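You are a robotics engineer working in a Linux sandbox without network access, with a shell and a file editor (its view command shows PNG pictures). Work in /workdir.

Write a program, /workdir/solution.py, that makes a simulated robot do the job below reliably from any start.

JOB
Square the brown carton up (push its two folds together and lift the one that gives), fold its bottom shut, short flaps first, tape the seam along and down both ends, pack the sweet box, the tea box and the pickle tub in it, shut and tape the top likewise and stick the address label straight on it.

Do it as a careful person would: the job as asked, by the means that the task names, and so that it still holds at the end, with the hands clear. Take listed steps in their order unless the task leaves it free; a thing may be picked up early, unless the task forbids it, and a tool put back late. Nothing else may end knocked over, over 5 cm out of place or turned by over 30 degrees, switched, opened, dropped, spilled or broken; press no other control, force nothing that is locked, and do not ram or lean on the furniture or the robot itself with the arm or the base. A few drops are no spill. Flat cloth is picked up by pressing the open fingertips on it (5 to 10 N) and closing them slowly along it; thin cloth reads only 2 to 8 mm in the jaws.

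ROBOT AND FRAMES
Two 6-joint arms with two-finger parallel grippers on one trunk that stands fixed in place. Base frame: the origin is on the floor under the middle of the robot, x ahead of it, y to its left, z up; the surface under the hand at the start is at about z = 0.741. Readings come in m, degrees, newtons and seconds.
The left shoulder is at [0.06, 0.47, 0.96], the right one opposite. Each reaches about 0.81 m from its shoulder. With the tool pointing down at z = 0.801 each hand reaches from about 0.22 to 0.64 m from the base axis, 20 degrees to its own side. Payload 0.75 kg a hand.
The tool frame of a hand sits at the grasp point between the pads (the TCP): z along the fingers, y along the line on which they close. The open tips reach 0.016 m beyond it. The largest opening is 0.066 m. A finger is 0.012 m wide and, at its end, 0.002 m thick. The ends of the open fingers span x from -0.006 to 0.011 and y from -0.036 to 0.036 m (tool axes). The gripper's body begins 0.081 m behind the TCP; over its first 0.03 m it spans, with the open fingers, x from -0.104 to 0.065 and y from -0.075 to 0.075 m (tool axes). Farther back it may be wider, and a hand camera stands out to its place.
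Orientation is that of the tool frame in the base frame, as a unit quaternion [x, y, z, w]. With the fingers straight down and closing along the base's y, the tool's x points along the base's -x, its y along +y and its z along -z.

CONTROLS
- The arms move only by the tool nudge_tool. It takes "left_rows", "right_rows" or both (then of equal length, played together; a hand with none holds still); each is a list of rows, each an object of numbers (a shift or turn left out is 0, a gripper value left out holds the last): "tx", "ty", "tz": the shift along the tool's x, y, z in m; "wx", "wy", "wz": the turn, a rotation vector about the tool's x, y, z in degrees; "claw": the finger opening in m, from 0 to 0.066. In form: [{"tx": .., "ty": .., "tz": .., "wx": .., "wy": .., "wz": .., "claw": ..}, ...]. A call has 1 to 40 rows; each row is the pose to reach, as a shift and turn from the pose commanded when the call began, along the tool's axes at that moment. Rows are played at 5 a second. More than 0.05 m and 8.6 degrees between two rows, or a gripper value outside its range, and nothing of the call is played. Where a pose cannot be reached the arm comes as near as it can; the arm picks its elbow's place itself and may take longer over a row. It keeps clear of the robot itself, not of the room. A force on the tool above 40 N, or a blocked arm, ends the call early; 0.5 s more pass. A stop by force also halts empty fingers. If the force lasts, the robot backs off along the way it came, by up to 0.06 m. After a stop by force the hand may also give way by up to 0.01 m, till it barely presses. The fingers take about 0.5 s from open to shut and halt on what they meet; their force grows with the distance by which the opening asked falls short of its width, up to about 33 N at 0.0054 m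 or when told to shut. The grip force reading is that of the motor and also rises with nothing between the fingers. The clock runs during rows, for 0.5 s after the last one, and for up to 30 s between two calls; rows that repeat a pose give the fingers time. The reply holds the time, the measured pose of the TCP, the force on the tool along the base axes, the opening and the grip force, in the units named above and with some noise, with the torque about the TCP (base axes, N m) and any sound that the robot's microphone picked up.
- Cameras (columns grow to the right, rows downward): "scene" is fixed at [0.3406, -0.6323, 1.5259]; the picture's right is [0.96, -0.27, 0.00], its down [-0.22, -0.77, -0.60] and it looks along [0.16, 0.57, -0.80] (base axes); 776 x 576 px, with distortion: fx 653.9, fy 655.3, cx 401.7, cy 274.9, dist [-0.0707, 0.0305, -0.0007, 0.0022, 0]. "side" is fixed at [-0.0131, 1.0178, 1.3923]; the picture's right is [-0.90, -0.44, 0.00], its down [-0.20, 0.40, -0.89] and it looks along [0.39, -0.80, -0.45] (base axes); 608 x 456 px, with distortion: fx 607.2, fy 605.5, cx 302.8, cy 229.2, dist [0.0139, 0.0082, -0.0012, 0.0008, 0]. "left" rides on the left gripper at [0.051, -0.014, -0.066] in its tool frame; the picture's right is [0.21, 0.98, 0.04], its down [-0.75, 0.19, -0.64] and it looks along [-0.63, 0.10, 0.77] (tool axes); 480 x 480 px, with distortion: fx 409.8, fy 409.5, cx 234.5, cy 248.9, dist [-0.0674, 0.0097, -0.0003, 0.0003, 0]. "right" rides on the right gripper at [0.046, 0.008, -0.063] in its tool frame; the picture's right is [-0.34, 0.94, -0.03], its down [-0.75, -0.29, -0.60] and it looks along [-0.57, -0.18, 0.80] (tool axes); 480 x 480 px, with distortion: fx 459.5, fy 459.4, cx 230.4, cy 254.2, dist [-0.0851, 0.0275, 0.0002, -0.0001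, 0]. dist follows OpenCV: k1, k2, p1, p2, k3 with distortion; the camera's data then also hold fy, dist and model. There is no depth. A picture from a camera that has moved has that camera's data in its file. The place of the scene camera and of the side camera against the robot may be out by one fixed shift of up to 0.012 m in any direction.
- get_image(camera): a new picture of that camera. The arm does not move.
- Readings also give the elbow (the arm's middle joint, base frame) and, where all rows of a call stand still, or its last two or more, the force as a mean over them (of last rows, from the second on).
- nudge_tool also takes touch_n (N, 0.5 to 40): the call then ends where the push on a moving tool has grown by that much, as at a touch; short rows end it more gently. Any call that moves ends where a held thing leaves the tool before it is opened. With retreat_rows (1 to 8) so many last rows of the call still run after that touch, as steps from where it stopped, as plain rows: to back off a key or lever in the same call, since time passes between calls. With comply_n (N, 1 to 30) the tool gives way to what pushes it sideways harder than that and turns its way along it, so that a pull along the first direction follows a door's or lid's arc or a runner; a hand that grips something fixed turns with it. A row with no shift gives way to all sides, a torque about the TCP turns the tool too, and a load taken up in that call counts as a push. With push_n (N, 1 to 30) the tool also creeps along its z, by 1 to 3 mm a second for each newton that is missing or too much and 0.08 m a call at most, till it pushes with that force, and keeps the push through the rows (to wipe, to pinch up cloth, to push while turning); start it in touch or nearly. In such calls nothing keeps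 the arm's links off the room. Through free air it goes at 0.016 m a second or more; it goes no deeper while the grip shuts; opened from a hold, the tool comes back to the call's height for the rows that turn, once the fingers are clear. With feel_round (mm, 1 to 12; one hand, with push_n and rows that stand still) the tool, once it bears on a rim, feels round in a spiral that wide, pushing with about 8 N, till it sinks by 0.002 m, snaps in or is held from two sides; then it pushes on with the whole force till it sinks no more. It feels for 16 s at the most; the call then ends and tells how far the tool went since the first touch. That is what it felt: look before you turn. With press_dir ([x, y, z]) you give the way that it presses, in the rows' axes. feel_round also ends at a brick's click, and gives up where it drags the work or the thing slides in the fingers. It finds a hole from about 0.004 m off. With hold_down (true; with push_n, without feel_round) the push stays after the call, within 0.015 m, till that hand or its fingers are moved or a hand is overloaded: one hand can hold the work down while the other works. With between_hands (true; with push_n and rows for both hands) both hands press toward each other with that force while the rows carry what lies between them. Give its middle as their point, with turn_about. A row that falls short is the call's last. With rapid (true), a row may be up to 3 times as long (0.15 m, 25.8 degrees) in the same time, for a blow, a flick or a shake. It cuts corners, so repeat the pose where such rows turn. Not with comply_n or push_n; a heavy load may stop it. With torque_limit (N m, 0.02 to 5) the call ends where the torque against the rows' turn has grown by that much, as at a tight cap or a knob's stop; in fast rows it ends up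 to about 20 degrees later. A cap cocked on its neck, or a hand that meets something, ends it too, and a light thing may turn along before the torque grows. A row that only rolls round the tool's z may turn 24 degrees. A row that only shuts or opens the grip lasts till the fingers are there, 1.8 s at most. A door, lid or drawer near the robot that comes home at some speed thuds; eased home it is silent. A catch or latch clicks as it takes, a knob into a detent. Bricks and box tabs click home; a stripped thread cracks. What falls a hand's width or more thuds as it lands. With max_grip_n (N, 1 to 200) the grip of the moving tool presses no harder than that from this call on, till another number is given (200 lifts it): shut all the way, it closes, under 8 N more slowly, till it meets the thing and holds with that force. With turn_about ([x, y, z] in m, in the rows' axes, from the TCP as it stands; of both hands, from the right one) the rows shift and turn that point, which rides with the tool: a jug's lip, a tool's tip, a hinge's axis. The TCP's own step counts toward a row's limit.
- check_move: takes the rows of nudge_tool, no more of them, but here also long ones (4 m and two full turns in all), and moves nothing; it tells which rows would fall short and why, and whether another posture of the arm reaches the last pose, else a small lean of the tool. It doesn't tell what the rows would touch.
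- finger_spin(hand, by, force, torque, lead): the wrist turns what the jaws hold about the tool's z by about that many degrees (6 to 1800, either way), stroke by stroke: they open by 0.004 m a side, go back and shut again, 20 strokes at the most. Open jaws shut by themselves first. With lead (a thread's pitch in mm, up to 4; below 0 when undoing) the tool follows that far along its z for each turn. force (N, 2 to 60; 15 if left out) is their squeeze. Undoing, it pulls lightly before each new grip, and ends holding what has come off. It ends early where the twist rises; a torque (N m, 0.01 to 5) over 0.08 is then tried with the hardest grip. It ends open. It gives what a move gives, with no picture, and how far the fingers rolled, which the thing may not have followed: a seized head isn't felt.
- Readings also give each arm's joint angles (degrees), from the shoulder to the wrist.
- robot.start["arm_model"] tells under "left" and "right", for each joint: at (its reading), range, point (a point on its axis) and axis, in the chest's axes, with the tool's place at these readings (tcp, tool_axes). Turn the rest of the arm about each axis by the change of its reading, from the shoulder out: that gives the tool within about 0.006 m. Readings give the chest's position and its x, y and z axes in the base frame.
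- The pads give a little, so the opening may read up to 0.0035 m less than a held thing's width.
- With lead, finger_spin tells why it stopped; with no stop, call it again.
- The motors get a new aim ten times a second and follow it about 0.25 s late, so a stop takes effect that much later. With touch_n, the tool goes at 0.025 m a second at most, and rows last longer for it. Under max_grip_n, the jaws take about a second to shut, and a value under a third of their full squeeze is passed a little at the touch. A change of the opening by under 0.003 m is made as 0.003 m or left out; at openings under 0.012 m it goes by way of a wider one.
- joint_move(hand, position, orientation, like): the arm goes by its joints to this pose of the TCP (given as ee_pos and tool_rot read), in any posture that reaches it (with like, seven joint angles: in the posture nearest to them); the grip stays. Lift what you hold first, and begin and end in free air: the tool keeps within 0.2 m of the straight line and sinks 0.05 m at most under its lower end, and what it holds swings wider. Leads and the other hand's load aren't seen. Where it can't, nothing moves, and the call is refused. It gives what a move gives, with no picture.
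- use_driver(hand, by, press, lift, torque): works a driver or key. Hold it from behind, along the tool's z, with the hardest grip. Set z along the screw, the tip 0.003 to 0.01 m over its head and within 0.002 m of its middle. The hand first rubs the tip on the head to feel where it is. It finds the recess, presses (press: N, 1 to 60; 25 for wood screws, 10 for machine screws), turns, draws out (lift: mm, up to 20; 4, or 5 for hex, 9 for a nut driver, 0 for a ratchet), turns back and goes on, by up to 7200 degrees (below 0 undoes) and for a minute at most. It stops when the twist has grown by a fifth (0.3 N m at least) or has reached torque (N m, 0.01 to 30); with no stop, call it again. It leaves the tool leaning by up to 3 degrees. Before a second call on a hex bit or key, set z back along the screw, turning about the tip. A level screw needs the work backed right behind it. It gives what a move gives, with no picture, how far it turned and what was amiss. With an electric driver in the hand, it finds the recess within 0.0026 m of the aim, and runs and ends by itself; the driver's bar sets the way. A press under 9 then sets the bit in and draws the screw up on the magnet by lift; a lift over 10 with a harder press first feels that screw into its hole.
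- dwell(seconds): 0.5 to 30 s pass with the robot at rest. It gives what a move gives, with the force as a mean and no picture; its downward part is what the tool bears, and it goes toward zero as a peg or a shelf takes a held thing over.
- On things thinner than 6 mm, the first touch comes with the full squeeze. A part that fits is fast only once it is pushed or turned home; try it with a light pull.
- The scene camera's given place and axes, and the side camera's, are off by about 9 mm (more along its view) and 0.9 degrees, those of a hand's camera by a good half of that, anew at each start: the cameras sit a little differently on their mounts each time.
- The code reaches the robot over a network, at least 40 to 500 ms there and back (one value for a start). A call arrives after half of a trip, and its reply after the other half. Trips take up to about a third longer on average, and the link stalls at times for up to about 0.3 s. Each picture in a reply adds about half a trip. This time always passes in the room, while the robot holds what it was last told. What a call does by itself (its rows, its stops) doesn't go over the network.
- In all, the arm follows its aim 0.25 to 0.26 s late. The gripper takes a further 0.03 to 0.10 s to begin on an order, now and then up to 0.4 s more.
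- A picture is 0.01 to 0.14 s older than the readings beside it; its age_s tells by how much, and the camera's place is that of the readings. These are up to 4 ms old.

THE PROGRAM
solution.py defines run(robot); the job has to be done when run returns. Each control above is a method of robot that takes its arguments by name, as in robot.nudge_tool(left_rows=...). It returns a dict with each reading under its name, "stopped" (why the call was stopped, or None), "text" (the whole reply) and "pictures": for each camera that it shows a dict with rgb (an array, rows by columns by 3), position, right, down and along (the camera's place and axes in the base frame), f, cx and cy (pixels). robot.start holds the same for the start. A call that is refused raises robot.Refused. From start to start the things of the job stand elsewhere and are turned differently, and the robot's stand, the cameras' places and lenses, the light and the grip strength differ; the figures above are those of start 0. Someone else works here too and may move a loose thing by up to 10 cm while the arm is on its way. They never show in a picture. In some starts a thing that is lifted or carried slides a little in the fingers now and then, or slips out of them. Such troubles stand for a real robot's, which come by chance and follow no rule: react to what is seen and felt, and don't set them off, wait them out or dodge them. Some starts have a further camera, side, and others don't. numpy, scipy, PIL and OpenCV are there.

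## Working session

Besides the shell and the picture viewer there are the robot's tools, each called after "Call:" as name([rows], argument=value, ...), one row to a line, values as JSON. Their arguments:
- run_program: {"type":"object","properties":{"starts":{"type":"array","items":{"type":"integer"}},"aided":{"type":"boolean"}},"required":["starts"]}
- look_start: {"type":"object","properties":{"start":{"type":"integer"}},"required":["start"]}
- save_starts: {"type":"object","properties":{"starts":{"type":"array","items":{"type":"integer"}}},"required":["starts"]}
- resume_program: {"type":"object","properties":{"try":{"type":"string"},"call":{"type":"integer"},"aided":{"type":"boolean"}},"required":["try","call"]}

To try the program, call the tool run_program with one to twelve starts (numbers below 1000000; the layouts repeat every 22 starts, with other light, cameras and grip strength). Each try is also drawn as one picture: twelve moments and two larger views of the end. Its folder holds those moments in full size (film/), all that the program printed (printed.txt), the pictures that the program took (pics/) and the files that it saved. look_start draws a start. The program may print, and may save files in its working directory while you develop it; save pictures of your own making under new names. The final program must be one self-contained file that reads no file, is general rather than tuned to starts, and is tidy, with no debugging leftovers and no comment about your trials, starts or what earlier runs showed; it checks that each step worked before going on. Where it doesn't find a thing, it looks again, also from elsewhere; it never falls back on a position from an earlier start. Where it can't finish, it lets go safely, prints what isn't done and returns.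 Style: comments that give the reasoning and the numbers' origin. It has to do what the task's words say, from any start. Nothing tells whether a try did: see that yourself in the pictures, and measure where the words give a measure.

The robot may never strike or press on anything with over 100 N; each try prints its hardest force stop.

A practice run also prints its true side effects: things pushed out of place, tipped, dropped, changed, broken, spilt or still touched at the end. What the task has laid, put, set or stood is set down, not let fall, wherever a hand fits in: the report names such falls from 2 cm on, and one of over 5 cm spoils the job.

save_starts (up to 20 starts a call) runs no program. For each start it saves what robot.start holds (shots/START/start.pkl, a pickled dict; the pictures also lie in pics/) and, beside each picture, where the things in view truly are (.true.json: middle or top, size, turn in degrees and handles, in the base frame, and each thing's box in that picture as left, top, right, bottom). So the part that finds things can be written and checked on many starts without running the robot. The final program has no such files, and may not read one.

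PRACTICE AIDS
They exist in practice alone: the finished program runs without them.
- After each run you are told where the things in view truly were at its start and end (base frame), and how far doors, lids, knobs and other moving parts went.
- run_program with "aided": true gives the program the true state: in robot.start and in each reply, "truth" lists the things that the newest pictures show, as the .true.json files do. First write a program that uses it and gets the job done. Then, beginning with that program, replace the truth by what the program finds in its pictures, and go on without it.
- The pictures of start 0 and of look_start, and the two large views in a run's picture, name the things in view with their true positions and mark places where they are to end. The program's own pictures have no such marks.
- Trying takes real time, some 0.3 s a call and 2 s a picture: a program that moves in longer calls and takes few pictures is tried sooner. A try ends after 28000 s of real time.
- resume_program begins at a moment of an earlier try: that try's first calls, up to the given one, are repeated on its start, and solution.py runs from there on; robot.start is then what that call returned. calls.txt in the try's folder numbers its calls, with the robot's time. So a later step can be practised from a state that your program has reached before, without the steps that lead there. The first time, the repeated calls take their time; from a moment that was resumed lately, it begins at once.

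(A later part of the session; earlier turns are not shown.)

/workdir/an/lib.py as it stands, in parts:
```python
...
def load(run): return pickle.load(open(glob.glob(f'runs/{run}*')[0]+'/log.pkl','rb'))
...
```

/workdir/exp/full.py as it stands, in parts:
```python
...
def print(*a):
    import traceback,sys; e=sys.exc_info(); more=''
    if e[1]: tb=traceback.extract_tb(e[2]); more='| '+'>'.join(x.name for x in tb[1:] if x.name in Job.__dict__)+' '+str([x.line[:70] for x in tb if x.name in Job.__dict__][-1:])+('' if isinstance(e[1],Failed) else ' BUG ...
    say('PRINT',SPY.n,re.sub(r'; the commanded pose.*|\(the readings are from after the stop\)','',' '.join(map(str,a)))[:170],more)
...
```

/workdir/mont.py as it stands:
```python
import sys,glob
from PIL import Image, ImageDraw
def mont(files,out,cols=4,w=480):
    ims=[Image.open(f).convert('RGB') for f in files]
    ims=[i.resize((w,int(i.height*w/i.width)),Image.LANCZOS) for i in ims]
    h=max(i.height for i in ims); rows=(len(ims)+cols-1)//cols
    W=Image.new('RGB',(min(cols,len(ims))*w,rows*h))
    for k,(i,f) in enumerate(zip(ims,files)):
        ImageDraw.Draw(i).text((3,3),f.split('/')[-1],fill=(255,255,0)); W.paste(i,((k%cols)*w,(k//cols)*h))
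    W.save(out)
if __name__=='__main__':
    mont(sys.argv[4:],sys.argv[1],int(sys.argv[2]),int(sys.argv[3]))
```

```bash
cd /workdir && sed -n 207,318p src/d_sight.py && for r in 424 426 430; do echo == $r; grep -a "PRINT\|EXC" runs/112_start$r/log.txt | cut -c1-170 | head -24; done; ls runs/112_start430/p | tr '\n' ' ' | cut -c1-3000
```

```text
def fit_outline(sightings, corners, faint, x, doubt, blinds):
    """Fit x so that corners(x) fill the convex outline of the pixels in each (view, pixels).

    The thing may be larger where its first `faint` corners lie, and where the picture's border, the robot or
    one of the boxes `blinds` may cut the outline. Gives x, and for each outline its usual miss (m) and its uncut share.
    """
    x, doubt, measures = np.array(x, float), np.array(doubt), []
    first = corners(x)
    for view, pixels in sightings:
        reach = pixels @ BEARINGS.T
        beyond = view.ground(pixels[reach.argmax(0)] + 3 * BEARINGS, first[:, 2].mean())
        measures.append((view, reach.max(0) + .5, view.sees(beyond, blinds), norm(first.mean(0) - view.pose.p) / view.focal[0]))

    def misses(change):
        points, parts = corners(x + change * doubt), []
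        for view, reach, whole, _ in measures:
            over = view.pixels(points) @ BEARINGS.T - reach
            parts.append(np.minimum(over.max(0), 0) + whole * (.9 * np.maximum(over[faint:].max(0), 0) + .1 * np.maximum(over.max(0), 0)))
        return np.concatenate(parts + [3 * change])

    change = np.zeros(len(x))
    for scale in (10, 1.5):
        change = least_squares(misses, change, bounds=(-3, 3), loss='cauchy' if scale < 2 else 'soft_l1', f_scale=scale, max_nfev=25).x
    whole = np.array([m[2] for m in measures])
    metres = np.abs(misses(change)[:-len(x)]).reshape(whole.shape) * [m[3:] for m in measures]
    return x + change * doubt, (np.minimum(metres, .006).sum(1) + .004) / ((metres > 0).sum(1) + 1), whole.mean(1)


CARD_TONE = np.array([0, .19, .27])         # the carton's colour against white paper


class Sight:
    """Takes pictures, and picks out colours in them."""

    def __init__(self, body):
        self.body = body
        self.wood = 0.          # the yellowest that the table gets
        self.mounts = {arm: arm.reading.inv() @ told_pose(body.reply['pictures'][arm.hand]) for arm in body.arms}

    def picture(self, arm=None):
        name = arm.hand if arm else 'scene'
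        if arm:
            # A picture is older than its readings, so the arm has to have stood still for a moment.
            self.body.wait(.5)
        return View(self.body.robot.get_image(camera=name)['pictures'][name], self.body, arm)

    def overview(self):
        """A list with a picture by the scene camera, if that could be calibrated."""
        return [self.picture()] if None in self.body.casts else []

    def look(self, arm, target, distance, swerve=0., dip=60., roll=None):
        """A picture of `target` by the hand's camera, as nearly as the arm can from the given side.

        swerve: how far the view's heading departs from that of the arm; roll: 180 has the camera under the hand.
        """
        body, side, options = self.body, SIDE[arm.hand], []
        rolls = [(abs(d) * 5e-5, roll + d) for d in (0, -20, 20)] if roll is not None else [(0, r) for r in range(45, 360, 45)]
        for turn, lower, (cost, r) in itertools.product((0, -15, 15, -30, 30), (0, 8, 16, 24, 32, -8), rolls):
            along = heading(azimuth(target - shoulder(arm.hand)) + side * (swerve + turn))
            along = along * cosd(dip - lower) - UP * sind(dip - lower)
            # The fingers fill the picture's lower corners, so the target is put above its middle.
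            R = axes_zx(along, np.cross(along, UP)) @ rot(UP, side * r) @ rot(EX, -6)
            options.append((cost + abs(turn) * 1e-4 + abs(lower) * 1.5e-4, [Pose(target - along * distance, R) @ self.mounts[arm].inv()]))
        body.begin(Move(arm.hand, OPEN, options, load=arm.load, least=.015))
        arm.idle = True
        return self.picture(arm)

    def tones(self, view, points):
        """The tones of the points without the camera's cast; not a number where the view does not show them."""
        return np.where(view.sees(points)[:, None], view.tones_at(view.pixels(points)), np.nan)

    def learn_casts(self, views, card):
        """From points that lie on the carton."""
        for arm in {view.arm for view in views} - set(self.body.casts):
            seen = np.concatenate([self.tones(view, card) for view in views if view.arm is arm])
            self.body.casts[arm] = FIRST_CAST + (np.nanmedian([*seen, CARD_TONE], axis=0) - CARD_TONE) * [0, 1, 1]

    def coloured(self, view, colour, bar):
        """A mask of the pixels that have this colour. Glare pales things and they tint what is near, so there are two bars, 0 and 1."""
        light, red, yellow = cv2.split(cv2.GaussianBlur(view.tones, (0, 0), .7) - view.cast)
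        lit = light > 3.2
        if colour == 'green':
            return lit & (.15 * yellow - red > (.12, .28)[bar]) & (yellow > .06)
        if colour == 'pink':
            return lit & (red - yellow > (.3, .12)[bar]) & (red > .1) & (red < .78)
        if colour == 'red':
            return lit & (red - .25 * yellow > (.55, .42)[bar])
        # The exposure follows the scene, so brightness is judged against that of wood and card.
        table = warm(view.tones - view.cast)
        light = light - (np.percentile(light[table], 70) if table.mean() > .02 else 4.9)
        if colour == 'white':
            return (np.maximum(np.abs(red) / .13, np.abs(yellow) / .16) < (1, 1.4)[bar]) & (light > (-.1, .15)[bar])
        # Yellow; where the lamp glares on it, it is nearly white.
        return lit & (red > -.03) & (red < .17 + .2 * yellow) & (np.maximum(yellow - self.wood, 0) / .14 + np.maximum(light, 0) / .33 > (1, 1.8)[bar])

    def share(self, view, colour, points):
        """Of those points that the view shows, the share that has this colour."""
        x, y = view.pixels(points[view.sees(points)]).astype(int).T
        return ((self.coloured(view, colour, 0) | self.coloured(view, colour, 1))[y, x].sum() + 1) / (len(x) + 1)

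    def patches(self, view, colour, bar, height):
        """For each patch of that colour: its outline in pixels, and the middle and area that it has if it lies at that height."""
        mask = cv2.morphologyEx(self.coloured(view, colour, bar).astype(np.uint8), cv2.MORPH_CLOSE, np.ones((3, 3)))
        mask = cv2.morphologyEx(mask, cv2.MORPH_OPEN, np.ones((3, 3)))
        for contour in filter(lambda c: cv2.contourArea(c) > 60, cv2.findContours(mask, cv2.RETR_EXTERNAL, cv2.CHAIN_APPROX_NONE)[0]):
            # The dark fingers can take on any colour.
            contour = contour[~view.robot.hide(view.pose.p, view.ground(contour[:, 0].astype(float), height), -.001)]
            if len(contour) > 20:
                pixels = cv2.convexHull(contour)[:, 0].astype(float)
                shape = cv2.moments(view.ground(pixels, height)[:, :2].astype(np.float32) * 1e3)
                if shape['m00'] > 0:
                    yield pixels, np.array([shape['m10'], shape['m01']]) / shape['m00'] / 1e3, shape['m00'] / 1e6
== 424
PRINT 165 the pickle tub slipped out of the hand; trying again | take ['body.move(arm, [over, above])']
PRINT 496 the sweet box slipped out of the hand; trying again | put_in ['(high, over, low), _ = body.begin(packing(lid, good, place, [dip]))']
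PRINT 603 Trouble with packing the sweet box: the sweet box is nowhere to be seen | pack>persist>put_in>take>approach ['bench.seek(thing, arm)']
PRINT 666 Trouble with packing the sweet box: the sweet box is nowhere to be seen | pack>persist>put_in>take>approach ['bench.seek(thing, arm)']
PRINT 729 Trouble with packing the sweet box: the sweet box is nowhere to be seen | pack>persist>put_in>take>approach ['bench.seek(thing, arm)']
PRINT 792 Trouble with packing the sweet box: the sweet box is nowhere to be seen | pack>persist>put_in>take>approach ['bench.seek(thing, arm)']
EXC gave up
== 426
PRINT 551 the sweet box slipped out of the hand; trying again | put_in ['(high, over, low), _ = body.begin(packing(lid, good, place, [dip]))']
PRINT 565 Trouble with packing the sweet box: the left arm finds no room for its move | pack>persist>put_in>take>approach ['way, = body.begin(move())']
PRINT 579 Trouble with packing the sweet box: the left arm finds no room for its move | pack>persist>put_in>take>approach ['way, = body.begin(move())']
PRINT 593 Trouble with packing the sweet box: the left arm finds no room for its move | pack>persist>put_in>take>approach ['way, = body.begin(move())']
PRINT 607 Trouble with packing the sweet box: the left arm finds no room for its move | pack>persist>put_in>take>approach ['way, = body.begin(move())']
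EXC gave up
== 430
PRINT 599 the tape gun slipped out of the hand; trying again | return_gun>put_back ['self.body.begin(Move(arm.hand, arm.width, [(0, [over, low])], touches=']
PRINT 714 the fingers came down on the tape gun; trying again | return_gun>take_gun>right_gun>grasp ["raise Missed(f'the fingers came down on the {thing.name}')"]
PRINT 768 the fingers came down on the tape gun; trying again | return_gun>take_gun>right_gun>grasp ["raise Missed(f'the fingers came down on the {thing.name}')"]
PRINT 879 the fingers came down on the tape gun; trying again | lay_strip>persist>return_gun>take_gun>right_gun>grasp ["raise Missed(f'the fingers came down on the {thing
PRINT 975 the fingers came down on the tape gun; trying again | lay_strip>take_gun>right_gun>grasp ["raise Missed(f'the fingers came down on the {thing.name}')"]
PRINT 999 Trouble with taping the top: the left hand does not hold both long flaps down | tape>persist>lay_strip>regain_hold>span>check_hold ["raise Failed('the left hand
PRINT 1038 the fingers came down on the tape gun; trying again | lay_strip>take_gun>right_gun>grasp ["raise Missed(f'the fingers came down on the {thing.name}')"]
PRINT 1084 the fingers came down on the tape gun; trying again | lay_strip>take_gun>right_gun>grasp ["raise Missed(f'the fingers came down on the {thing.name}')"]
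PRINT 1143 the fingers came down on the tape gun; trying again | lay_strip>take_gun>right_gun>grasp ["raise Missed(f'the fingers came down on the {thing.name}')"]
PRINT 1210 Trouble with taping the top: the fingers came down on the tape gun | tape>persist>lay_strip>take_gun>right_gun>grasp ["raise Missed(f'the fingers came down on 
PRINT 1252 the fingers came down on the tape gun; trying again | lay_strip>take_gun>right_gun>grasp ["raise Missed(f'the fingers came down on the {thing.name}')"]
PRINT 1306 the fingers came down on the tape gun; trying again | lay_strip>take_gun>right_gun>grasp ["raise Missed(f'the fingers came down on the {thing.name}')"]
PRINT 1348 the fingers came down on the tape gun; trying again | lay_strip>take_gun>right_gun>grasp ["raise Missed(f'the fingers came down on the {thing.name}')"]
PRINT 1400 Trouble with taping the top: the jaws missed the tape gun | tape>persist>lay_strip>take_gun>right_gun>grasp ["raise Missed(f'the jaws missed the {thing.name}')
PRINT 1451 the fingers came down on the tape gun; trying again | lay_strip>take_gun>right_gun>grasp ["raise Missed(f'the fingers came down on the {thing.name}')"]
PRINT 1547 the fingers came down on the tape gun; trying again | lay_strip>take_gun>right_gun>grasp ["raise Missed(f'the fingers came down on the {thing.name}')"]
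PRINT 1597 the fingers came down on the tape gun; trying again | lay_strip>take_gun>right_gun>grasp ["raise Missed(f'the fingers came down on the {thing.name}')"]
PRINT 1644 Trouble with taping the top: the fingers came down on the tape gun | tape>persist>lay_strip>take_gun>right_gun>grasp ["raise Missed(f'the fingers came down on 
EXC gave up
001_scene.png 002_scene.png 005_left.png 008_right.png 009_scene.png 012_right.png 016_right.png 020_right.png 023_right.png 026_right.png 029_right.png 032_right.png 033_scene.png 036_left.png 040_left.png 043_left.png 047_left.png 051_left.png 055_left.png 058_left.png 059_scene.png 064_left.png 067_left.png 070_left.png 071_scene.png 074_left.png 075_scene.png 078_left.png 079_scene.png 082_left.png 085_left.png 098_scene.png 1008_left.png 1011_right.png 1012_scene.png 1018_right.png 1019_scene.png 101_left.png 1022_right.png 1023_scene.png 1026_right.png 1029_right.png 102_scene.png 1030_scene.png 1033_right.png 1045_right.png 1046_scene.png 1049_right.png 1050_scene.png 1053_right.png 1054_scene.png 1057_right.png 1058_scene.png 105_left.png 1061_right.png 1062_scene.png 1065_right.png 1066_scene.png 1069_right.png 106_scene.png 1070_scene.png 1073_right.png 1076_right.png 1077_scene.png 1080_right.png 1091_right.png 1092_scene.png 1095_right.png 1096_scene.png 1099_right.png 109_left.png 1100_scene.png 1103_right.png 1104_scene.png 1107_right.png 1108_scene.png 1111_right.png 1112_scene.png 1115_right.png 1116_scene.png 1119_right.png 1120_scene.png 1123_right.png 1124_scene.png 1127_right.png 1128_scene.png 112_left.png 1131_right.png 1134_right.png 1135_scene.png 1138_right.png 1150_right.png 1151_scene.png 1154_right.png 1155_scene.png 1158_right.png 1159_scene.png 1162_right.png 1163_scene.png 1166_right.png 1167_scene.png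 1170_right.png 1171_scene.png 1174_right.png 1175_scene.png 1178_right.png 1179_scene.png 1182_right.png 1183_scene.png 1186_right.png 1187_scene.png 1190_right.png 1191_scene.png 1194_right.png 1195_scene.png 1198_right.png 1201_right.png 1202_scene.png 1205_right.png 1223_left.png 1226_right.png 1227_scene.png 1233_right.png 1234_scene.png 1237_right.png 1238_scene.png 1241_right.png 1244_right.png 1245_scene.png 1248_right.png 1259_right.png 125_scene.png 1260_scene.png 1263_right.png 1264_scene.png 1267_right.png 1268_scene.png 1271_right.png 1272_scene.png 1275_right.png 1276_scene.png 1279_right.png 1280_scene.png 1283_right.png 1284_scene.png 1287_right.png 1288_scene.png 128_left.png 1291_right.png 1292_scene.png 1295_right.png 1298_right.png 1299_scene.png 129_scene.png 1302_right.png 1313_right.png 1314_scene.png 1317_right.png 1318_scene.png 1321_right.png 1322_scene.png 1325_right.png 1326_scene.png 1329_right.png 132_left.png 1330_scene.png 1333_right.png 1334_scene.png 1337_right.png 133_scene.png 1340_right.png 1341_scene.png 1344_right.png 1355_right.png 1356_scene.png 1359_right.png 1360_scene.png 1363_right.png 1364_scene.png 1367_right.png 1368_scene.png 136_left.png 1371_right.png 1372_scene.png 1375_right.png 1376_scene.png 1379_right.png 1380_scene.png 1383_right.png 1384_scene.png 1387_right.png 1390_right.png 1391_scene.png 1394_right.png 139_left.png 1413_left.png 1416_right.png 1417_scene.png 1423_right.png 1424_scene.png 1427_right.png 1428_scene.png 1431_right.png 1432_scene.png 1435_right.
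```

```bash
cd /workdir && cat mk.sh; ls exp; ls an; cat src/dbg.py | head -130
```

```text
if [ $1 = full ]; then X=; else X=exp/$1.py; fi
cat src/[a-z]_*.py src/dbg.py exp/full.py $X > solution.py
[ -n "$4" ] && echo "PRE='''$4'''" >> solution.py
if [ -n "$2" ]; then D=$(ls -d runs/$2 2>/dev/null || ls -d runs/$2*); if [ -f $D/ck/$3.pkl ]; then cp $D/ck/$3.pkl resume.pkl; else cp $D/ck_$3.pkl resume.pkl && grep "CK $3 " $D/log.txt; fi; fi
python3 -m py_compile solution.py
base.py
e1.py
e10.py
e11.py
e12.py
e13.py
e14.py
e15.py
e16.py
e17.py
e18.py
e19.py
e2.py
e20.py
e21.py
e22.py
e23.py
e24.py
e25.py
e26.py
e27.py
e28.py
e29.py
e3.py
e30.py
e31.py
e32.py
e33.py
e4.py
e40.py
e5.py
e6.py
e7.py
e8.py
e9.py
flip.py
full.py
g1.py
g2.py
g3.py
gunhold.py
pics.py
rake.py
shim.py
span.py
surv.py
t.py
003_start0_cams.pkl
003_start5_cams.pkl
again.py
bench.py
bend.py
cal3.py
cal4.py
cal_10.pkl
cal_13.pkl
cal_16.pkl
cal_2.pkl
cal_23.pkl
cal_3.pkl
cal_7.pkl
cal_8.pkl
calls.py
casts.py
chk.py
col.py
conf.py
creased.py
design.py
drag.py
drag2.py
dry.py
dry_stubs.py
ends.py
errmodel.py
extreme.py
f404.py
f404b.py
f404c.py
far.py
far2.py
far3.py
far4.py
far5.py
farcases.pkl
fill2.py
fill8.py
fing.py
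flapeval.py
flapprof.py
flatfit.py
furn.pkl
gap.py
gq.py
gs.py
gunlay.py
gunpic.py
hits.py
hover.py
ingun.py
j317.py
jm.py
keepsurvey.py
lab.py
lay.pkl
layouts.py
lg.py
lib.py
mask.py
mkbench.py
mklay.py
near.py
nl.py
nl2.py
nl8.py
nlest.py
null.py
ortho.py
p1.py
p2.py
p3.py
p4.py
pk.py
planwhy.py
plays.py
raise.py
recal.py
recal2.py
replan.py
resurvey.py
retrack.py
retrack2.py
rg.py
rg2.py
roller.py
roof.py
scene_err.pkl
shotcam.py
slide.py
slides.py
sq.py
squeeze.py
st2.py
stations.py
steep.py
stiff.py
stray.py
swing.py
t1.py
t2.py
t3.py
t4.py
t5.py
t6.py
t7.py
t8.py
t9.py
tab.py
tab2.py
tables.pkl
tape.py
taped2.py
tilt.py
tones.py
top.py
top2.py
top8.py
tr.py
truecam.py
truegun.py
w316.py
wring.py


# ---- development only
import pickle, os, time, copy
LOG=open('log.txt','w')
def say(*a): LOG.write(' '.join(map(str,a))+'\n'); LOG.flush()
def I(v): return str(np.round(v).astype(int).tolist()).replace(' ','')
CAL0={'left':[-0.09,0.02,0.19,0.56,0.13,-2.86,-8.57,0.21,6.25,-0.09,0.04,0.03,2.84,0.75,2.34,-0.08,0.21,0.06],
'right':[0.28,-0.13,0.06,-2.52,-0.42,4.32,5.52,-3.94,-2.94,0.1,-0.03,0.05,-1.08,3.73,2.43,0.1,0.57,0.19]}
def cal0(h):
    z=np.array(CAL0[h]); return np.r_[np.radians(z[:6]),z[12:15]/1e3-[0,0,.001],np.radians(z[15:18]),z[6:9]/1e3,np.radians(z[9:12])]
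class Spy:
    def __init__(s,robot,n=0,truth=None):
        s.r=robot; s.start=robot.start; s.Refused=robot.Refused; s.n=n; s.log=[]; s.T=dict(truth or {}); s.now={}; s.body=None; s.eat(robot.start,'start',{})
    def eat(s,r,kind,kw):
        s.now={t['name']:t for t in r.get('truth') or []}; s.T.update(s.now)
        if kind=='get_image':
            os.makedirs('p',exist_ok=True)
            for c,p in r['pictures'].items():
                if 'mock' not in os.getcwd(): cv2.imwrite(f'p/{s.n:03d}_{c}.png',p['rgb'][...,::-1])
        elif kind!='start':
            extra=[l for l in r['text'].split('\n') if not l.startswith(('time:','left_','right_','chest')) and not any(k in l for k in('allow a turn','stops so far'))]
            if extra: say('TEXT',s.n,extra)
        s.log.append(dict(n=s.n,kind=kind,kw=kw,reply=r,errors=[a.errors.copy() for a in s.body.arms] if s.body else None))
    def __getattr__(s,name):
        if name.startswith('__'): raise AttributeError(name)
        def call(**kw):
            try: r=getattr(s.r,name)(**kw)
            except s.Refused as e:
                say('REFUSED',name,str(e)[:200]); raise
            s.n+=1; s.eat(r,name,kw); return r
        return call
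    def carton(s,tag=''):
        c=s.T['brown carton']; g=lambda n:(lambda v:'?' if v is None else round(v))(s.now.get('brown carton '+n,{}).get('now'))
        say(f"{tag} #{s.n} C{I(np.array(c['centre'])*1e3)} yaw {c.get('yaw')} tilt {c.get('tilt')} wall {s.wall()} botLRFB {[g(n+' bottom flap') for n in('left','right','front','back')]} top {[g(n+' top flap') for n in('left','right','front','back')]}".replace("'","").replace(', ',','))
    def wall(s):
        for n,f in(('left',1),('right',1),('back',-1)):
            if f'brown carton {n} wall' in s.now: return round(90+f*(s.now[f'brown carton {n} wall']['now']-90),1)
def show(tag,*arms):
    for a in arms: say(f"{tag} #{SPY.n} {a.hand[0]} e={I((a.pose.p-a.aim.p)*1e3)} er={I(np.degrees(to_vec(a.pose.R@a.aim.R.T)))} F={I(a.force)} w={a.width}")
def checkpoint(job,name):
    b=getattr(job,'body',job); r=b.robot; b.robot=None
    pickle.dump((SPY.n,SPY.T,job),open(f'ck_{name}.pkl','wb')); b.robot=r; say(f'== CK {name} #{SPY.n} t={b.reply["time"]}')
def begin(robot,make):
    global SPY
    import sys,types
    m=sys.modules.get(Pose.__module__) or sys.modules.setdefault(Pose.__module__,types.ModuleType(Pose.__module__))
    for k,v in list(globals().items()):
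        if isinstance(v,type) and v.__module__==Pose.__module__: setattr(m,k,v)
    if robot.start.get('time')==0:
        SPY=Spy(robot); job=make(SPY)
    else:
        n,T,job=unp('/workdir/resume.pkl'); SPY=Spy(robot,n,T); getattr(job,'body',job).robot=SPY
    SPY.body=getattr(job,'body',job)
    return job
def tbox(t,grow=0):
    h=np.array(t['size'])/2+grow; return [Box(placed(t['centre'],t['yaw']),*zip(-h,h))]
def world0(b):
    for a in b.arms: a.errors=cal0(a.hand); a.take_stock()
    b.things={n:tbox(SPY.T[n]) for n in('sweet box','tea box','pickle tub')}
    b.things['table']=[Box(Pose(),(.15,1.2),(-1,1),(.6,.741))]
    b.things['feeder']=[Box(placed((.62,.147,.741),-93),(-.06,.06),(-.075,.07),(0,.076))]
    b.things['leaflet']=[Box(placed((.83,-.214,.741),-93),(-.21,.21),(-.1,.1),(0,.265))]
    b.things['gun']=[x.moved(placed((.468,-.494,.770),21)) for x in GUN_BOXES]
GUN_BOXES=[Box(Pose(),(-.153,-.02),(-.027,-.007),(-.017,.017)),*[Box(placed((.036,.01,0),y),(-.053,.053),(-.021,.021),(-.029,.026)) for y in(0,45,90,135)],Box(Pose(),(.09,.153),(-.062,.02),(-.029,.029))]
def run(robot):
    global JOB
    t0=time.time(); JOB=job=begin(robot,MAKE)
    try: main(job)
    except Exception:
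        import traceback,sys; e=sys.exc_info(); tb=traceback.extract_tb(e[2]); say('EXC',SPY.n,repr(e[1]),'>'.join(x.name for x in tb[2:]),'|',[x.line[:150] for x in tb if x.name in Job.__dict__][-1:],'' if isinstance(e[1],Failed) else tb[-1].line)
    finally:
        pickle.dump(SPY.log,open('log.pkl','wb')); say('real',round(time.time()-t0))
MAKE=Body
def true_carton(b,look=True):
    if look: b.robot.get_image(camera='scene')
    T={n[13:]:t for n,t in SPY.now.items() if n.startswith('brown carton')}; N=('front','right','back','left')
    c=Carton(Pose(),SPY.wall()); A=[];B=[]
    for k,n in enumerate(N):
        t=T.get(n+' wall' if k else '')
        if t: A.append(c.wall(k).p); B.append(t['centre'])
        for e,en in((-1,'bottom'),(1,'top')):
            t=T.get(f'{n} {en} flap'); c.flaps[k,e]=SPY.T.get(f'brown carton {n} {en} flap',{'now':0})['now']
            if t: A.append(c.flap_box(k,e).pose.p); B.append(t['centre'])
    A,B=np.array(A),np.array(B); R=Rotation.align_vectors(B-B.mean(0),A-A.mean(0))[0].as_matrix()
    c.pose=Pose(B.mean(0)-R@A.mean(0),R); err=abs(c.pose@A-B).max()
    if err>.002: say('model err',err)
    b.things['carton']=c.boxes(); b.c=c
    return c
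class Unp(pickle.Unpickler):
    def find_class(s,m,n): return globals()[n] if m in('<run_path>','__main__','builtins') and n in globals() else super().find_class(m,n)
def unp(f): return Unp(open(f,'rb')).load()
_begin=Body.begin
def begin_why(self,m,*a,**k):
    try: return _begin(self,m,*a,**k)
    except NoRoom as e:
        import sys
        if not QUIET and sys._getframe(1).f_code.co_name!='look': say('WHY',e); why(self,m,k.get('alone'))
        raise
QUIET=False
def why(b,m,alone=False,ignored=()):
    out=[]; arm=getattr(b,m.hand); load=skin_of(m.load); far=Solids([Box(Pose(),(9,10),(9,10),(9,10))])
    S={n:Solids(v) for n,v in {**b.things,'trunk':TRUNK,**({} if alone else {'other':b.other(arm).boxes()})}.items() if n not in (*m.ignores,*ignored)}
    for j,o in enumerate(m.options):
        poses=between(o[1],.04,12.)
        for f in(0,1):
            path=arm.follow(poses,f)
            if path is None:
                n=next(n for n in range(len(poses)) if arm.follow(poses[max(n-1,0):n+1],f) is None); q=arm.solve(poses[n],f)
                out.append((-1+n/len(poses)*.5,f'opt{j} f{f} reach {n}/{len(poses)} p={I(poses[n].p*1e3)} q={None if q is None else I(np.degrees(q))}'))
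            else:
                g,n,name=min((arm.clearance(q,m.opening,s,far if name in m.touches else s,load),n,name) for n,q in enumerate(path) for name,s in S.items())
                out.append((g,f'opt{j} f{f} gap {g:.3f} to {name} at {n}/{len(poses)} p={I(poses[n].p*1e3)}'))
    for _,t in sorted(out)[::-1][:1]: say('WHY',arm.hand,t)
Body.begin=begin_why
def row(tag,*arms):
    c=SPY.T['brown carton']; g=lambda n:(lambda v:'?' if v is None else round(v))(SPY.now.get('brown carton '+n,{}).get('now'))
    say(f"{tag} #{SPY.n} "+' '.join(f"{a.hand[0]} e{I((a.pose.p-a.aim.p)*1e3)} F{I(a.force)}" for a in arms)+f" C{I(np.array(c['centre'])*1e3)} y{c.get('yaw'):.0f} t{c.get('tilt')} w{SPY.wall()} {[g(n+f' {ROWEND} flap') for n in('left','right','front','back')]}".replace("'","").replace(', ',','))
ROWEND='bottom'
_note=Body.note
JOB=None
def note_ck(self,reply):
    ok=_note(self,reply)
    if JOB is not None and 'mock' not in os.getcwd():
        os.makedirs('ck',exist_ok=True); r=self.robot; self.robot=None; pickle.dump((SPY.n,SPY.T,JOB),open(f'ck/{SPY.n}.pkl','wb')); self.robot=r
    return ok
Body.note=note_ck
Arm.grasp=0.; Job.gun_shift=Pose()
Job.gun_way=None; Thing.middle=np.array([-.02,0,.04])
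```

```bash
cd /workdir && cat exp/full.py && cat an/far4.py | head -30 && R=runs/112_start430/p && python3 mont.py v/a.png 3 480 $R/607_right.png $R/611_right.png $R/615_right.png $R/706_right.png $R/710_right.png $R/608_scene.png
```

```text
MAKE=Job
STOP=None; PRE=''
def truth_carton(T):
    T={n[13:]:t for n,t in T.items() if n.startswith('brown carton')}; N=('front','right','back','left')
    w=next((90+f*(T[f'{n} wall']['now']-90) for n,f in(('left',1),('right',1),('back',-1)) if f'{n} wall' in T),None)
    if w is None: return None
    c=Carton(Pose(),w); A=[];B=[]
    for k,n in enumerate(N):
        t=T.get(n+' wall' if k else '')
        if t: A.append(c.wall(k).p); B.append(t['centre'])
        for e,en in((-1,'bottom'),(1,'top')):
            t=T.get(f'{n} {en} flap'); c.flaps[k,e]=t['now'] if t else np.nan
            if t: A.append(c.flap_box(k,e).pose.p); B.append(t['centre'])
    A,B=np.array(A),np.array(B); R=Rotation.align_vectors(B-B.mean(0),A-A.mean(0))[0].as_matrix()
    c.pose=Pose(B.mean(0)-R@A.mean(0),R); return c
def merged(views):
    T={}
    for v in views: T.update(v.truth)
    return T
_picture=Sight.picture
def picture(self,arm=None):
    v=_picture(self,arm); v.n=SPY.n; v.truth=dict(SPY.now); return v
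Sight.picture=picture
def gauge(): return getattr(JOB,'G',Pose())
SHARES=[]
_polish=polish
def polish(*a,**k):
    r=_polish(*a,**k); SHARES.append(r[1]); return r
_track=Bench.track
def track(self,views,shift=.015,corners=None,flaps=None):
    SHARES.clear(); last=self.carton; t0=time.time(); c=_track(self,views,shift,corners,flaps); t=truth_carton(merged(views))
    os.makedirs('tr',exist_ok=True); pickle.dump(([v.n for v in views],[(v.rgb,v.told,v.q,v.arm and v.arm.hand,v.focal,v.centre,v.dist,v.pose,v.robot) for v in views],last,(shift,corners,flaps),t,gauge(),c),open(f'tr/{SPY.n}.pkl','wb'))
    s=f'track #{SPY.n} v{len(views)} {time.time()-t0:.0f}s share {max(SHARES+[0]):.2f}'
    if c: s+=f' moved {I((c.middle-last.middle)*1e3)} {wrap(azimuth(c.pose.R[:,0])-azimuth(last.pose.R[:,0]),180):.0f} corner {c.corner:.0f} flaps {I([c.flaps[k] for k in flaps or {}])}'
    if t:
        e=c or last; e=e.at(gauge()@e.pose); up=abs(e.pose.R[2,1])>.5
        s+=f' | ERR {I((e.middle-t.middle)*1e3)} {wrap(azimuth(e.pose.R[:,0])-azimuth(t.pose.R[:,0]),180):.1f} true corner {t.corner:.0f} tilt {np.degrees(np.arccos(min(1,abs(t.pose.R[2,1 if up else 2])))):.0f} flaps '+str([round(t.flaps[t.facing(-e.wall(k[0]).R[:,2])],0) for k in flaps or {}]).replace('.0','').replace(' ','')
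    say(s); return c
Bench.track=track
def report(tag,thing,views,ok):
    t=merged(views).get({'tape gun':'red tape gun'}.get(thing.name,thing.name)); s=f'{tag} #{SPY.n} {thing.name} {ok}'
    if t and ok and hasattr(JOB,'G'):
        p=gauge()@thing.pose; s+=f' ERR {I((p.p-t["centre"])[:2]*1e3)} {wrap(azimuth(p.R[:,0])-t["yaw"]-90*(thing.name=="address label"),thing.period):.0f}'
        if norm((p.p-t["centre"])[:2])<.004 and (thing.period<90 or abs(wrap(azimuth(p.R[:,0])-t["yaw"]-90*(thing.name=="address label"),thing.period))<3): return ok
    if hasattr(JOB,'G') or not ok: say(s)
    return ok
_spot=Bench.spot; Bench.spot=lambda s,thing,views,bar=0:_spot(s,thing,views,1) if bar else report('spot',thing,views,_spot(s,thing,views))
_confirm=Bench.confirm; Bench.confirm=lambda s,thing,view:report('confirm',thing,[view],_confirm(s,thing,view))
def main(job):
    steps=job.steps()+[('tidying up',job.tidy_up)]; exec(PRE,globals(),dict(job=job,body=job.body,bench=job.bench,left=job.left,right=job.right))
    for k in range(getattr(job,'k',0),STOP or len(steps)):
        job.k=k; checkpoint(job,f's{k}'); say('--',steps[k][0])
        if not job.accomplish(*steps[k]): say('EXC gave up'); break
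        if k==0:
            t=truth_carton(SPY.T)
            if t: job.G=t.pose@job.bench.carton.pose.inv(); say('gauge',I((job.G@job.bench.carton.middle-job.bench.carton.middle)*1e3),round(azimuth(job.G.R[:,0]),1))
            class V: truth=SPY.T
            for g in(*job.bench.goods,job.bench.gun,job.bench.label): report('survey',g,[V],True)
        if k==1: job.plan.swept=[]; say(' '.join(f'{n} {I([*s.p[:2]*1e3,azimuth(s.R[:,0])])}' for n,s in vars(job.plan).items() if isinstance(s,Pose)))
_bare=Bench.shows_bare
def shows_bare(s,views,normal,spots):
    v=_bare(s,views,normal,spots)
    if v: say('bare',SPY.n,len(views),I(normal),'False')
    return v
Bench.shows_bare=shows_bare
_roller=Bench.find_roller
def find_roller(s,view,guess):
    v=_roller(s,view,guess); say('roller',SPY.n,I(guess*1e3),'False' if v is None else I((v-guess)*1e3)); return v
Bench.find_roller=find_roller
def print(*a):
    import traceback,sys; e=sys.exc_info(); more=''
    if e[1]: tb=traceback.extract_tb(e[2]); more='| '+'>'.join(x.name for x in tb[1:] if x.name in Job.__dict__)+' '+str([x.line[:70] for x in tb if x.name in Job.__dict__][-1:])+('' if isinstance(e[1],Failed) else ' BUG '+repr(e[1])+tb[-1].line)
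    say('PRINT',SPY.n,re.sub(r'; the commanded pose.*|\(the readings are from after the stop\)','',' '.join(map(str,a)))[:170],more)
Carton.facing=lambda s,d:(min(range(4),key=lambda k:s.wall(k).R[:,2]@d),s.upper)
Job.label_manner=None; Job.slip=np.zeros(3)
_share=Sight.share
def share(s,view,colour,points):
    v=_share(s,view,colour,points); say('share',SPY.n,colour,round(v,2),view.sees(points).sum(),len(points),'False' if v<.6 else ''); return v
Sight.share=share
_packed=Bench.packed
def packed(s,good):
    v=_packed(s,good); say('packed',SPY.n,good.name,v); return v
Bench.packed=packed
_calibrate=calibrate
def calibrate(body,views,*a):
    t0=time.time(); r=_calibrate(body,views,*a); s=f'CAL {time.time()-t0:.0f}s '
    if r: P=flat_top(r[0]); s+=' '.join((v.arm.hand[0] if v.arm else 's')+str(round(100*Edges(v,P,2).match().share(P))) for v in views)
    say(s,*(I(np.degrees(a.errors[[0,1,2,3,4,5,9,10,11]])*10) for a in body.arms)); return r
import dev
from dev import *
from an.bench import bench
class Got(Exception): pass
ok=0
cases=pickle.load(open('an/farcases.pkl','rb'))
for k,name,p,yaw in cases:
    b,B=bench(k); g=B.goods[1]; B.enter(g,placed(p,yaw))
    for o in (B.goods[0],B.goods[2]): del b.things[o.name]
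    job=Job.__new__(Job); job.body=b; job.bench=B; job.left,job.right=b.arms
    def begin(m):
        w=b.choose(m,alone=True)[1]; raise Got(m.least,np.round(w[2].p-w[1].p,3)[:2],round(np.degrees(np.arcsin(-w[1].R[2,2]))))
    b.begin=begin; t=time.time()
    try: r=job.draw_near(g)
    except Got as e: r=e.args; ok+=1
    print(k,np.round(p[:2],3),round(yaw),f"d={norm(level(p-shoulder('left'))):.3f}",r,f'{time.time()-t:.1f}s')
print(ok,len(cases))
```

View /workdir/v/a.png

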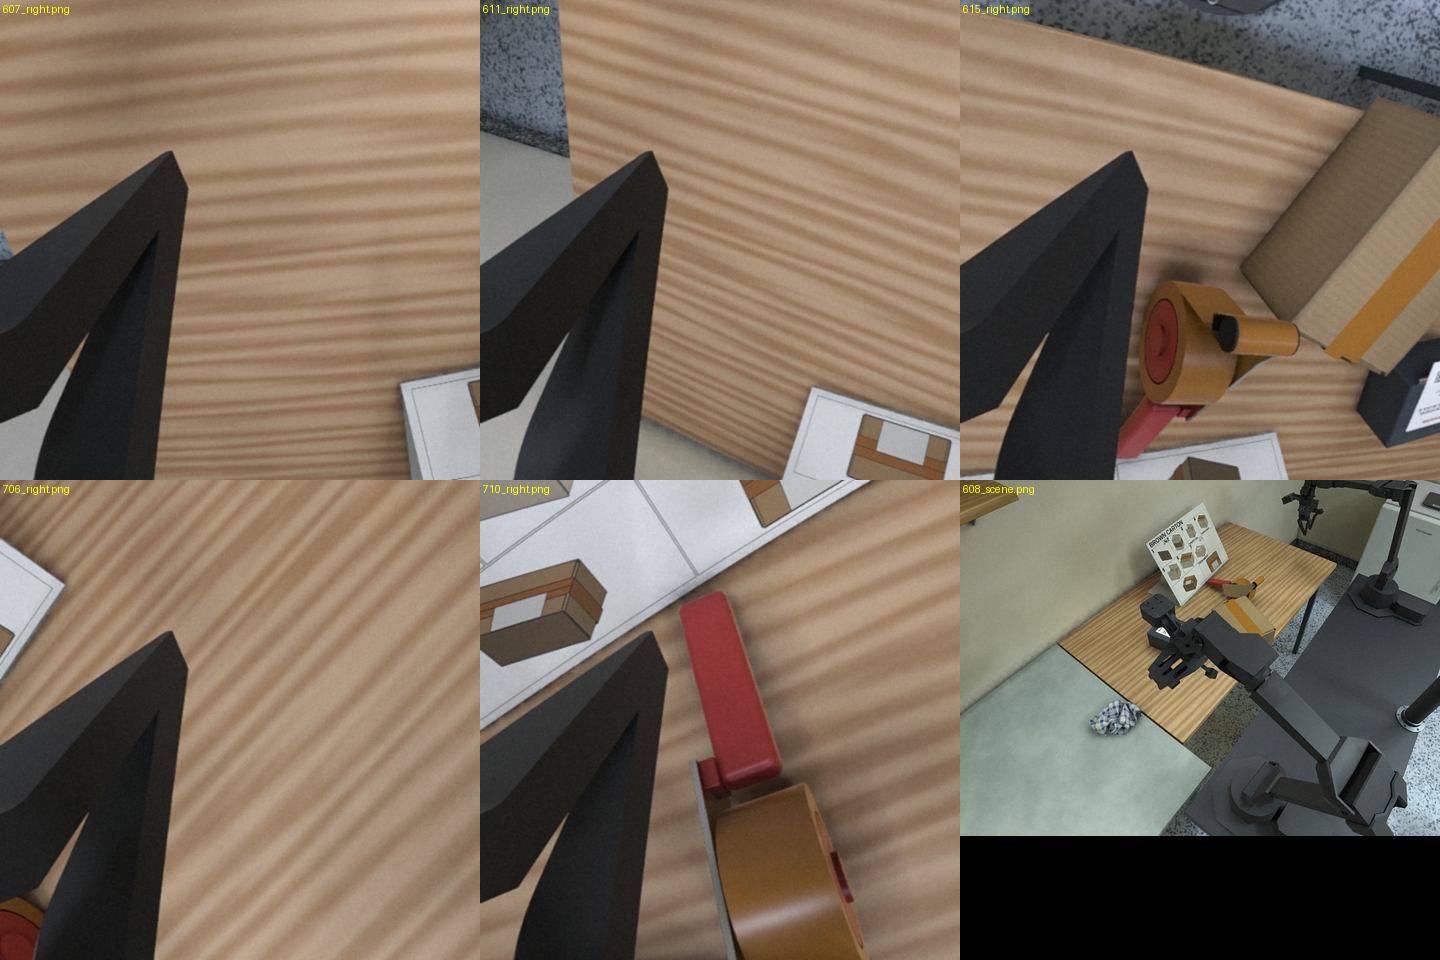

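```bash
cd /workdir && cat dev.py | head -60; cat > an/g430.py <<'E'
import dev
from dev import *
L=pickle.load(open('runs/112_start430/log.pkl','rb'))
last=None
for e in L:
    for t in e['reply'].get('truth') or []:
        if t['name']=='red tape gun':
            s=str({k:v for k,v in t.items() if k not in('box','name')})
            if s!=last and 590<e['n']<730: print(e['n'],s[:420])
            last=s
    if 594<e['n']<604: print(e['n'],e['kind'],e['reply'].get('right_ee_pos'),e['reply'].get('heard'),e['reply'].get('stopped'))
E
./py an/g430.py | head -30
```

```text
"""from dev import * : loads the sources into this namespace (offline analysis)"""
import sys,glob,os
_src=''.join(open(f).read() for f in sorted(glob.glob('/workdir/src/[a-z]_*.py'))+['/workdir/src/dbg.py'])
_cwd=os.getcwd(); os.makedirs('/tmp/mock',exist_ok=True); os.chdir('/tmp/mock'); exec(compile(_src,'src','exec')); os.chdir(_cwd)
def ck(run,n):
    g=glob.glob(f'/workdir/runs/{run}'+('' if run[-1]=='/' else '*')+f'/ck/{n}.pkl'); assert n>0
    return unp(g[0]) if g else ck(run,n-1)
def runlog(run): return pickle.load(open(glob.glob(f'/workdir/runs/{run}'+('' if run[-1]=='/' else '*')+'/log.pkl')[0],'rb'))
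say=print
import json
def truth(n):
    T={}
    for f in glob.glob(f'/workdir/shots/{n}/pics/*.true.json'):
        for t in json.load(open(f))['things']: T[t['name']]=t
    return T
def shot(n): return pickle.load(open(f'/workdir/shots/{n}/start.pkl','rb'))
LAY=pickle.load(open('/workdir/an/lay.pkl','rb'))
class Rb:
    def __init__(s,start): s.start=start
def views_of(run,upto=10**9):
    """body and the Views of a run"""
    L=runlog(run); b=Body(Rb(L[0]['reply'])); V=[]
    for e in L[1:upto]:
        if e['kind']=='get_image':
            (c,p),=e['reply']['pictures'].items(); v=View(p,b,getattr(b,c,None)); v.n=e['n']; v.truth={t['name']:t for t in e['reply'].get('truth') or []}; V.append(v)
        else: b.note(e['reply'])
    return b,V
def shot_view(n):
    s=shot(n); b=Body(Rb(s)); return b,View(s['pictures']['scene'],b)
def mont(ims,cols,w,name='/workdir/v/a.png'):
    ims=[cv2.resize(i,(w,int(w*i.shape[0]/i.shape[1])),interpolation=cv2.INTER_AREA) for i in ims]; h=max(i.shape[0] for i in ims)
    ims=[np.pad(i,((0,h-i.shape[0]),(0,0),(0,0))) for i in ims]; ims+=[ims[0]*0]*(-len(ims)%cols)
    cv2.imwrite(name,np.vstack([np.hstack(ims[i:i+cols]) for i in range(0,len(ims),cols)])[...,::-1])
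np.set_printoptions(precision=2,suppress=True,linewidth=200)
def job_view(run,n,L=None):
    """the Job as it was before picture n, and that picture's View"""
    L=L or {e['n']:e for e in runlog(run)}; m=n
    while not glob.glob(f'/workdir/runs/{run}'+('' if run[-1]=='/' else '*')+f'/ck/{m}.pkl'):
        m-=1; assert m>0
    job=ck(run,m)[2]; (c,p),=L[n]['reply']['pictures'].items(); v=View(p,job.body,getattr(job.body,c,None)); v.truth={t['name']:t for t in L[n]['reply'].get('truth') or []}
    return job,v
591 {'centre': [0.228, 0.034, 0.904], 'size': [0.307, 0.125, 0.058], 'yaw': -45.0, 'tilt': 89, 'foot_top_z': [0.773, 1.034], 'handles': [[0.164, 0.097, 0.935]]}
592 {'centre': [0.237, 0.031, 0.893], 'size': [0.307, 0.125, 0.058], 'yaw': -46.0, 'tilt': 88, 'foot_top_z': [0.754, 1.031], 'handles': [[0.177, 0.093, 0.931]]}
593 {'centre': [0.273, 0.014, 0.928], 'size': [0.307, 0.125, 0.058], 'yaw': -53.0, 'tilt': 82, 'foot_top_z': [0.765, 1.091], 'handles': [[0.227, 0.068, 0.992]]}
594 {'centre': [0.228, 0.041, 0.945], 'size': [0.307, 0.125, 0.058], 'yaw': -35.0, 'tilt': 85, 'foot_top_z': [0.78, 1.109], 'handles': [[0.171, 0.077, 1.012]]}
595 {'centre': [0.228, 0.041, 0.945], 'size': [0.307, 0.125, 0.058], 'yaw': -35.0, 'tilt': 85, 'foot_top_z': [0.78, 1.109], 'handles': [[0.172, 0.077, 1.012]]}
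595 nudge_tool [0.2013, 0.0654, 0.9673] None None
596 {'centre': [0.228, 0.041, 0.945], 'size': [0.307, 0.125, 0.058], 'yaw': -34.0, 'tilt': 85, 'foot_top_z': [0.781, 1.109], 'handles': [[0.172, 0.077, 1.012]]}
596 joint_move [0.2013, 0.0654, 0.9674] None None
597 {'centre': [0.561, -0.124, 1.026], 'size': [0.307, 0.125, 0.058], 'yaw': -89.0, 'tilt': 88, 'foot_top_z': [0.87, 1.181], 'handles': [[0.544, -0.114, 1.119]]}
597 nudge_tool [0.5472, -0.1085, 1.0694] None None
598 {'centre': [0.587, -0.307, 0.868], 'size': [0.307, 0.125, 0.058], 'yaw': 176.0, 'tilt': 76, 'foot_top_z': [0.7, 1.035], 'handles': [[0.612, -0.298, 0.959]]}
598 joint_move [0.6191, -0.3069, 1.0024] None None
599 {'centre': [0.586, -0.224, 0.787], 'size': [0.307, 0.125, 0.058], 'yaw': 175.0, 'tilt': 90, 'foot_top_z': [0.674, 0.9], 'handles': [[0.679, -0.232, 0.769]]}
599 joint_move [0.6151, -0.2972, 1.0023] None stopped (right hand): the held thing left the tool; the commanded pose is now the measured one
600 nudge_tool [0.6155, -0.297, 1.0024] None None
601 nudge_tool [0.6153, -0.2973, 1.0008] None None
602 nudge_tool [0.607, -0.3094, 1.0154] None None
603 nudge_tool [0.6008, -0.3142, 1.0858] None None
714 {'centre': [0.588, -0.223, 0.787], 'size': [0.307, 0.125, 0.058], 'yaw': 175.0, 'tilt': 90, 'foot_top_z': [0.674, 0.9], 'handles': [[0.681, -0.23, 0.769]]}
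```

```bash
cd /workdir && for d in runs/*; do f=$d/log.txt; [ -f $f ] || f=$d/printed.txt; [ -f $f ] && grep -a -H "slipped out" $f | cut -c1-175; done | sed 's/runs\///; s/slipped out of the hand//; s/; trying again//; s/\/log.txt:PRINT//; s/\/printed.txt:/ /' | tail -70
```

```text
069_start13 79 the sweet box 
072_start15 478 the tea box  | put_in>take ['body.move(arm, [over, above])']
073_start33 501 the tape gun  | lay_strip>take_gun ['body.move(right, over, step=.015)']
076_start33 474 the tape gun  | lay_strip>put_back ['self.body.begin(Move(arm.hand, arm.width, [(0, [over, low])], touc
077_start75 73 the sweet box  | take ['body.move(arm, [over, above])']
077_start86 640 the tape gun  | lay_strip>put_back ['self.body.begin(Move(arm.hand, arm.width, [(0, [over, low])], touc
080_start47 92 the pickle tub  | take ['body.move(arm, [over, above])']
080_start47 399 the tea box  | put_in>take ['body.move(arm, [over, above])']
080_start47 568 the tape gun  | lay_strip>put_back ['self.body.begin(Move(arm.hand, arm.width, [(0, [over, low])], touc
080_start55 533 the tape gun  | lay_strip>take_gun ['body.move(right, over, step=.015)']
080_start57 73 the sweet box  | take ['body.move(arm, [over, above])']
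080_start57 458 the tea box  | put_in>take ['body.move(arm, [over, above])']
080_start59 312 the tape gun  | lay_strip>put_back ['self.body.begin(Move(arm.hand, arm.width, [(0, [over, low])], touc
080_start65 575 the tape gun  | lay_strip>take_gun ['body.move(right, over, step=.015)']
081_start82 130 the pickle tub  | take ['body.move(arm, [over, above])']
081_start86 308 the tape gun  | lay_strip>put_back ['self.body.begin(Move(arm.hand, arm.width, [(0, [over, low])], touc
081_start90 395 the pickle tub  | put_in>take ['body.move(arm, [over, above])']
083_start33 165 the tape gun  | return_gun>take_gun ['body.move(right, over, step=.015)']
083_start86 113 the tape gun  | return_gun>take_gun>right_gun ['body.move(right, way, step=.015)']
084_start114 74 the sweet box  | take ['body.move(arm, [over, above])']
084_start116 435 the tea box  | put_in>take ['body.move(arm, [over, above])']
085_start210 the tea box 
085_start210 the tea box 
086_start204 86 the sweet box  | take ['body.move(arm, [over, above])']
091_start159 240 the tape gun  | lay_strip>take_gun ['body.move(right, over, step=.015)']
091_start185 82 the sweet box  | set_down ['body.move(arm, lifted(low, .012), step=.014)']
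091_start189 432 the pickle tub  | put_in>take ['body.move(arm, [over, above])']
091_start204 1044 the tape gun  | lay_strip>take_gun ['body.move(right, over, step=.015)']
092_start217 79 the sweet box  |  ['(above, over, low), = body.begin(taking(good, spot, arm.hand, dip))']
092_start218 390 the sweet box  | put_in ['(high, over, low), _ = body.begin(packing(lid, good, place, [dip]))']
095_start314 395 the sweet box  | put_in>take ['body.move(arm, [over, above])']
095_start314 439 the tea box  | put_in>take ['body.move(arm, [over, above])']
095_start314 459 the tea box  | put_in>take ['body.move(arm, [over, above])']
095_start316 158 the pickle tub  | take ['body.move(arm, [over, above])']
095_start316 929 the tape gun  | lay_strip>take_gun ['body.move(right, over, step=.015)']
095_start316 1126 the tape gun  | return_gun>put_back>set_down ['body.move(arm, lifted(low, .012), step=.014)']
095_start317 95 the tea box  | take ['body.move(arm, [over, above])']
100_start402 the tape gun 
100_start409 the pickle tub 
103_start382 125 the tea box  |  ['(above, over, low), = body.begin(taking(good, spot, arm.hand, dip))']
107_start423 the tape gun 
107_start423 the pickle tub 
107_start423 the pickle tub 
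112_start424 165 the pickle tub  | take ['body.move(arm, [over, above])']
112_start424 496 the sweet box  | put_in ['(high, over, low), _ = body.begin(packing(lid, good, place, [dip]))']
112_start426 551 the sweet box  | put_in ['(high, over, low), _ = body.begin(packing(lid, good, place, [dip]))']
112_start427 78 the sweet box  | take ['body.move(arm, [over, above])']
112_start430 599 the tape gun  | return_gun>put_back ['self.body.begin(Move(arm.hand, arm.width, [(0, [over, low])], to
112_start432 97 the pickle tub  | take ['body.move(arm, [over, above])']
112_start444 120 the pickle tub  | take ['body.move(arm, [over, above])']
112_start444 318 the tape gun  | lay_strip>take_gun ['body.move(right, over, step=.015)']
```

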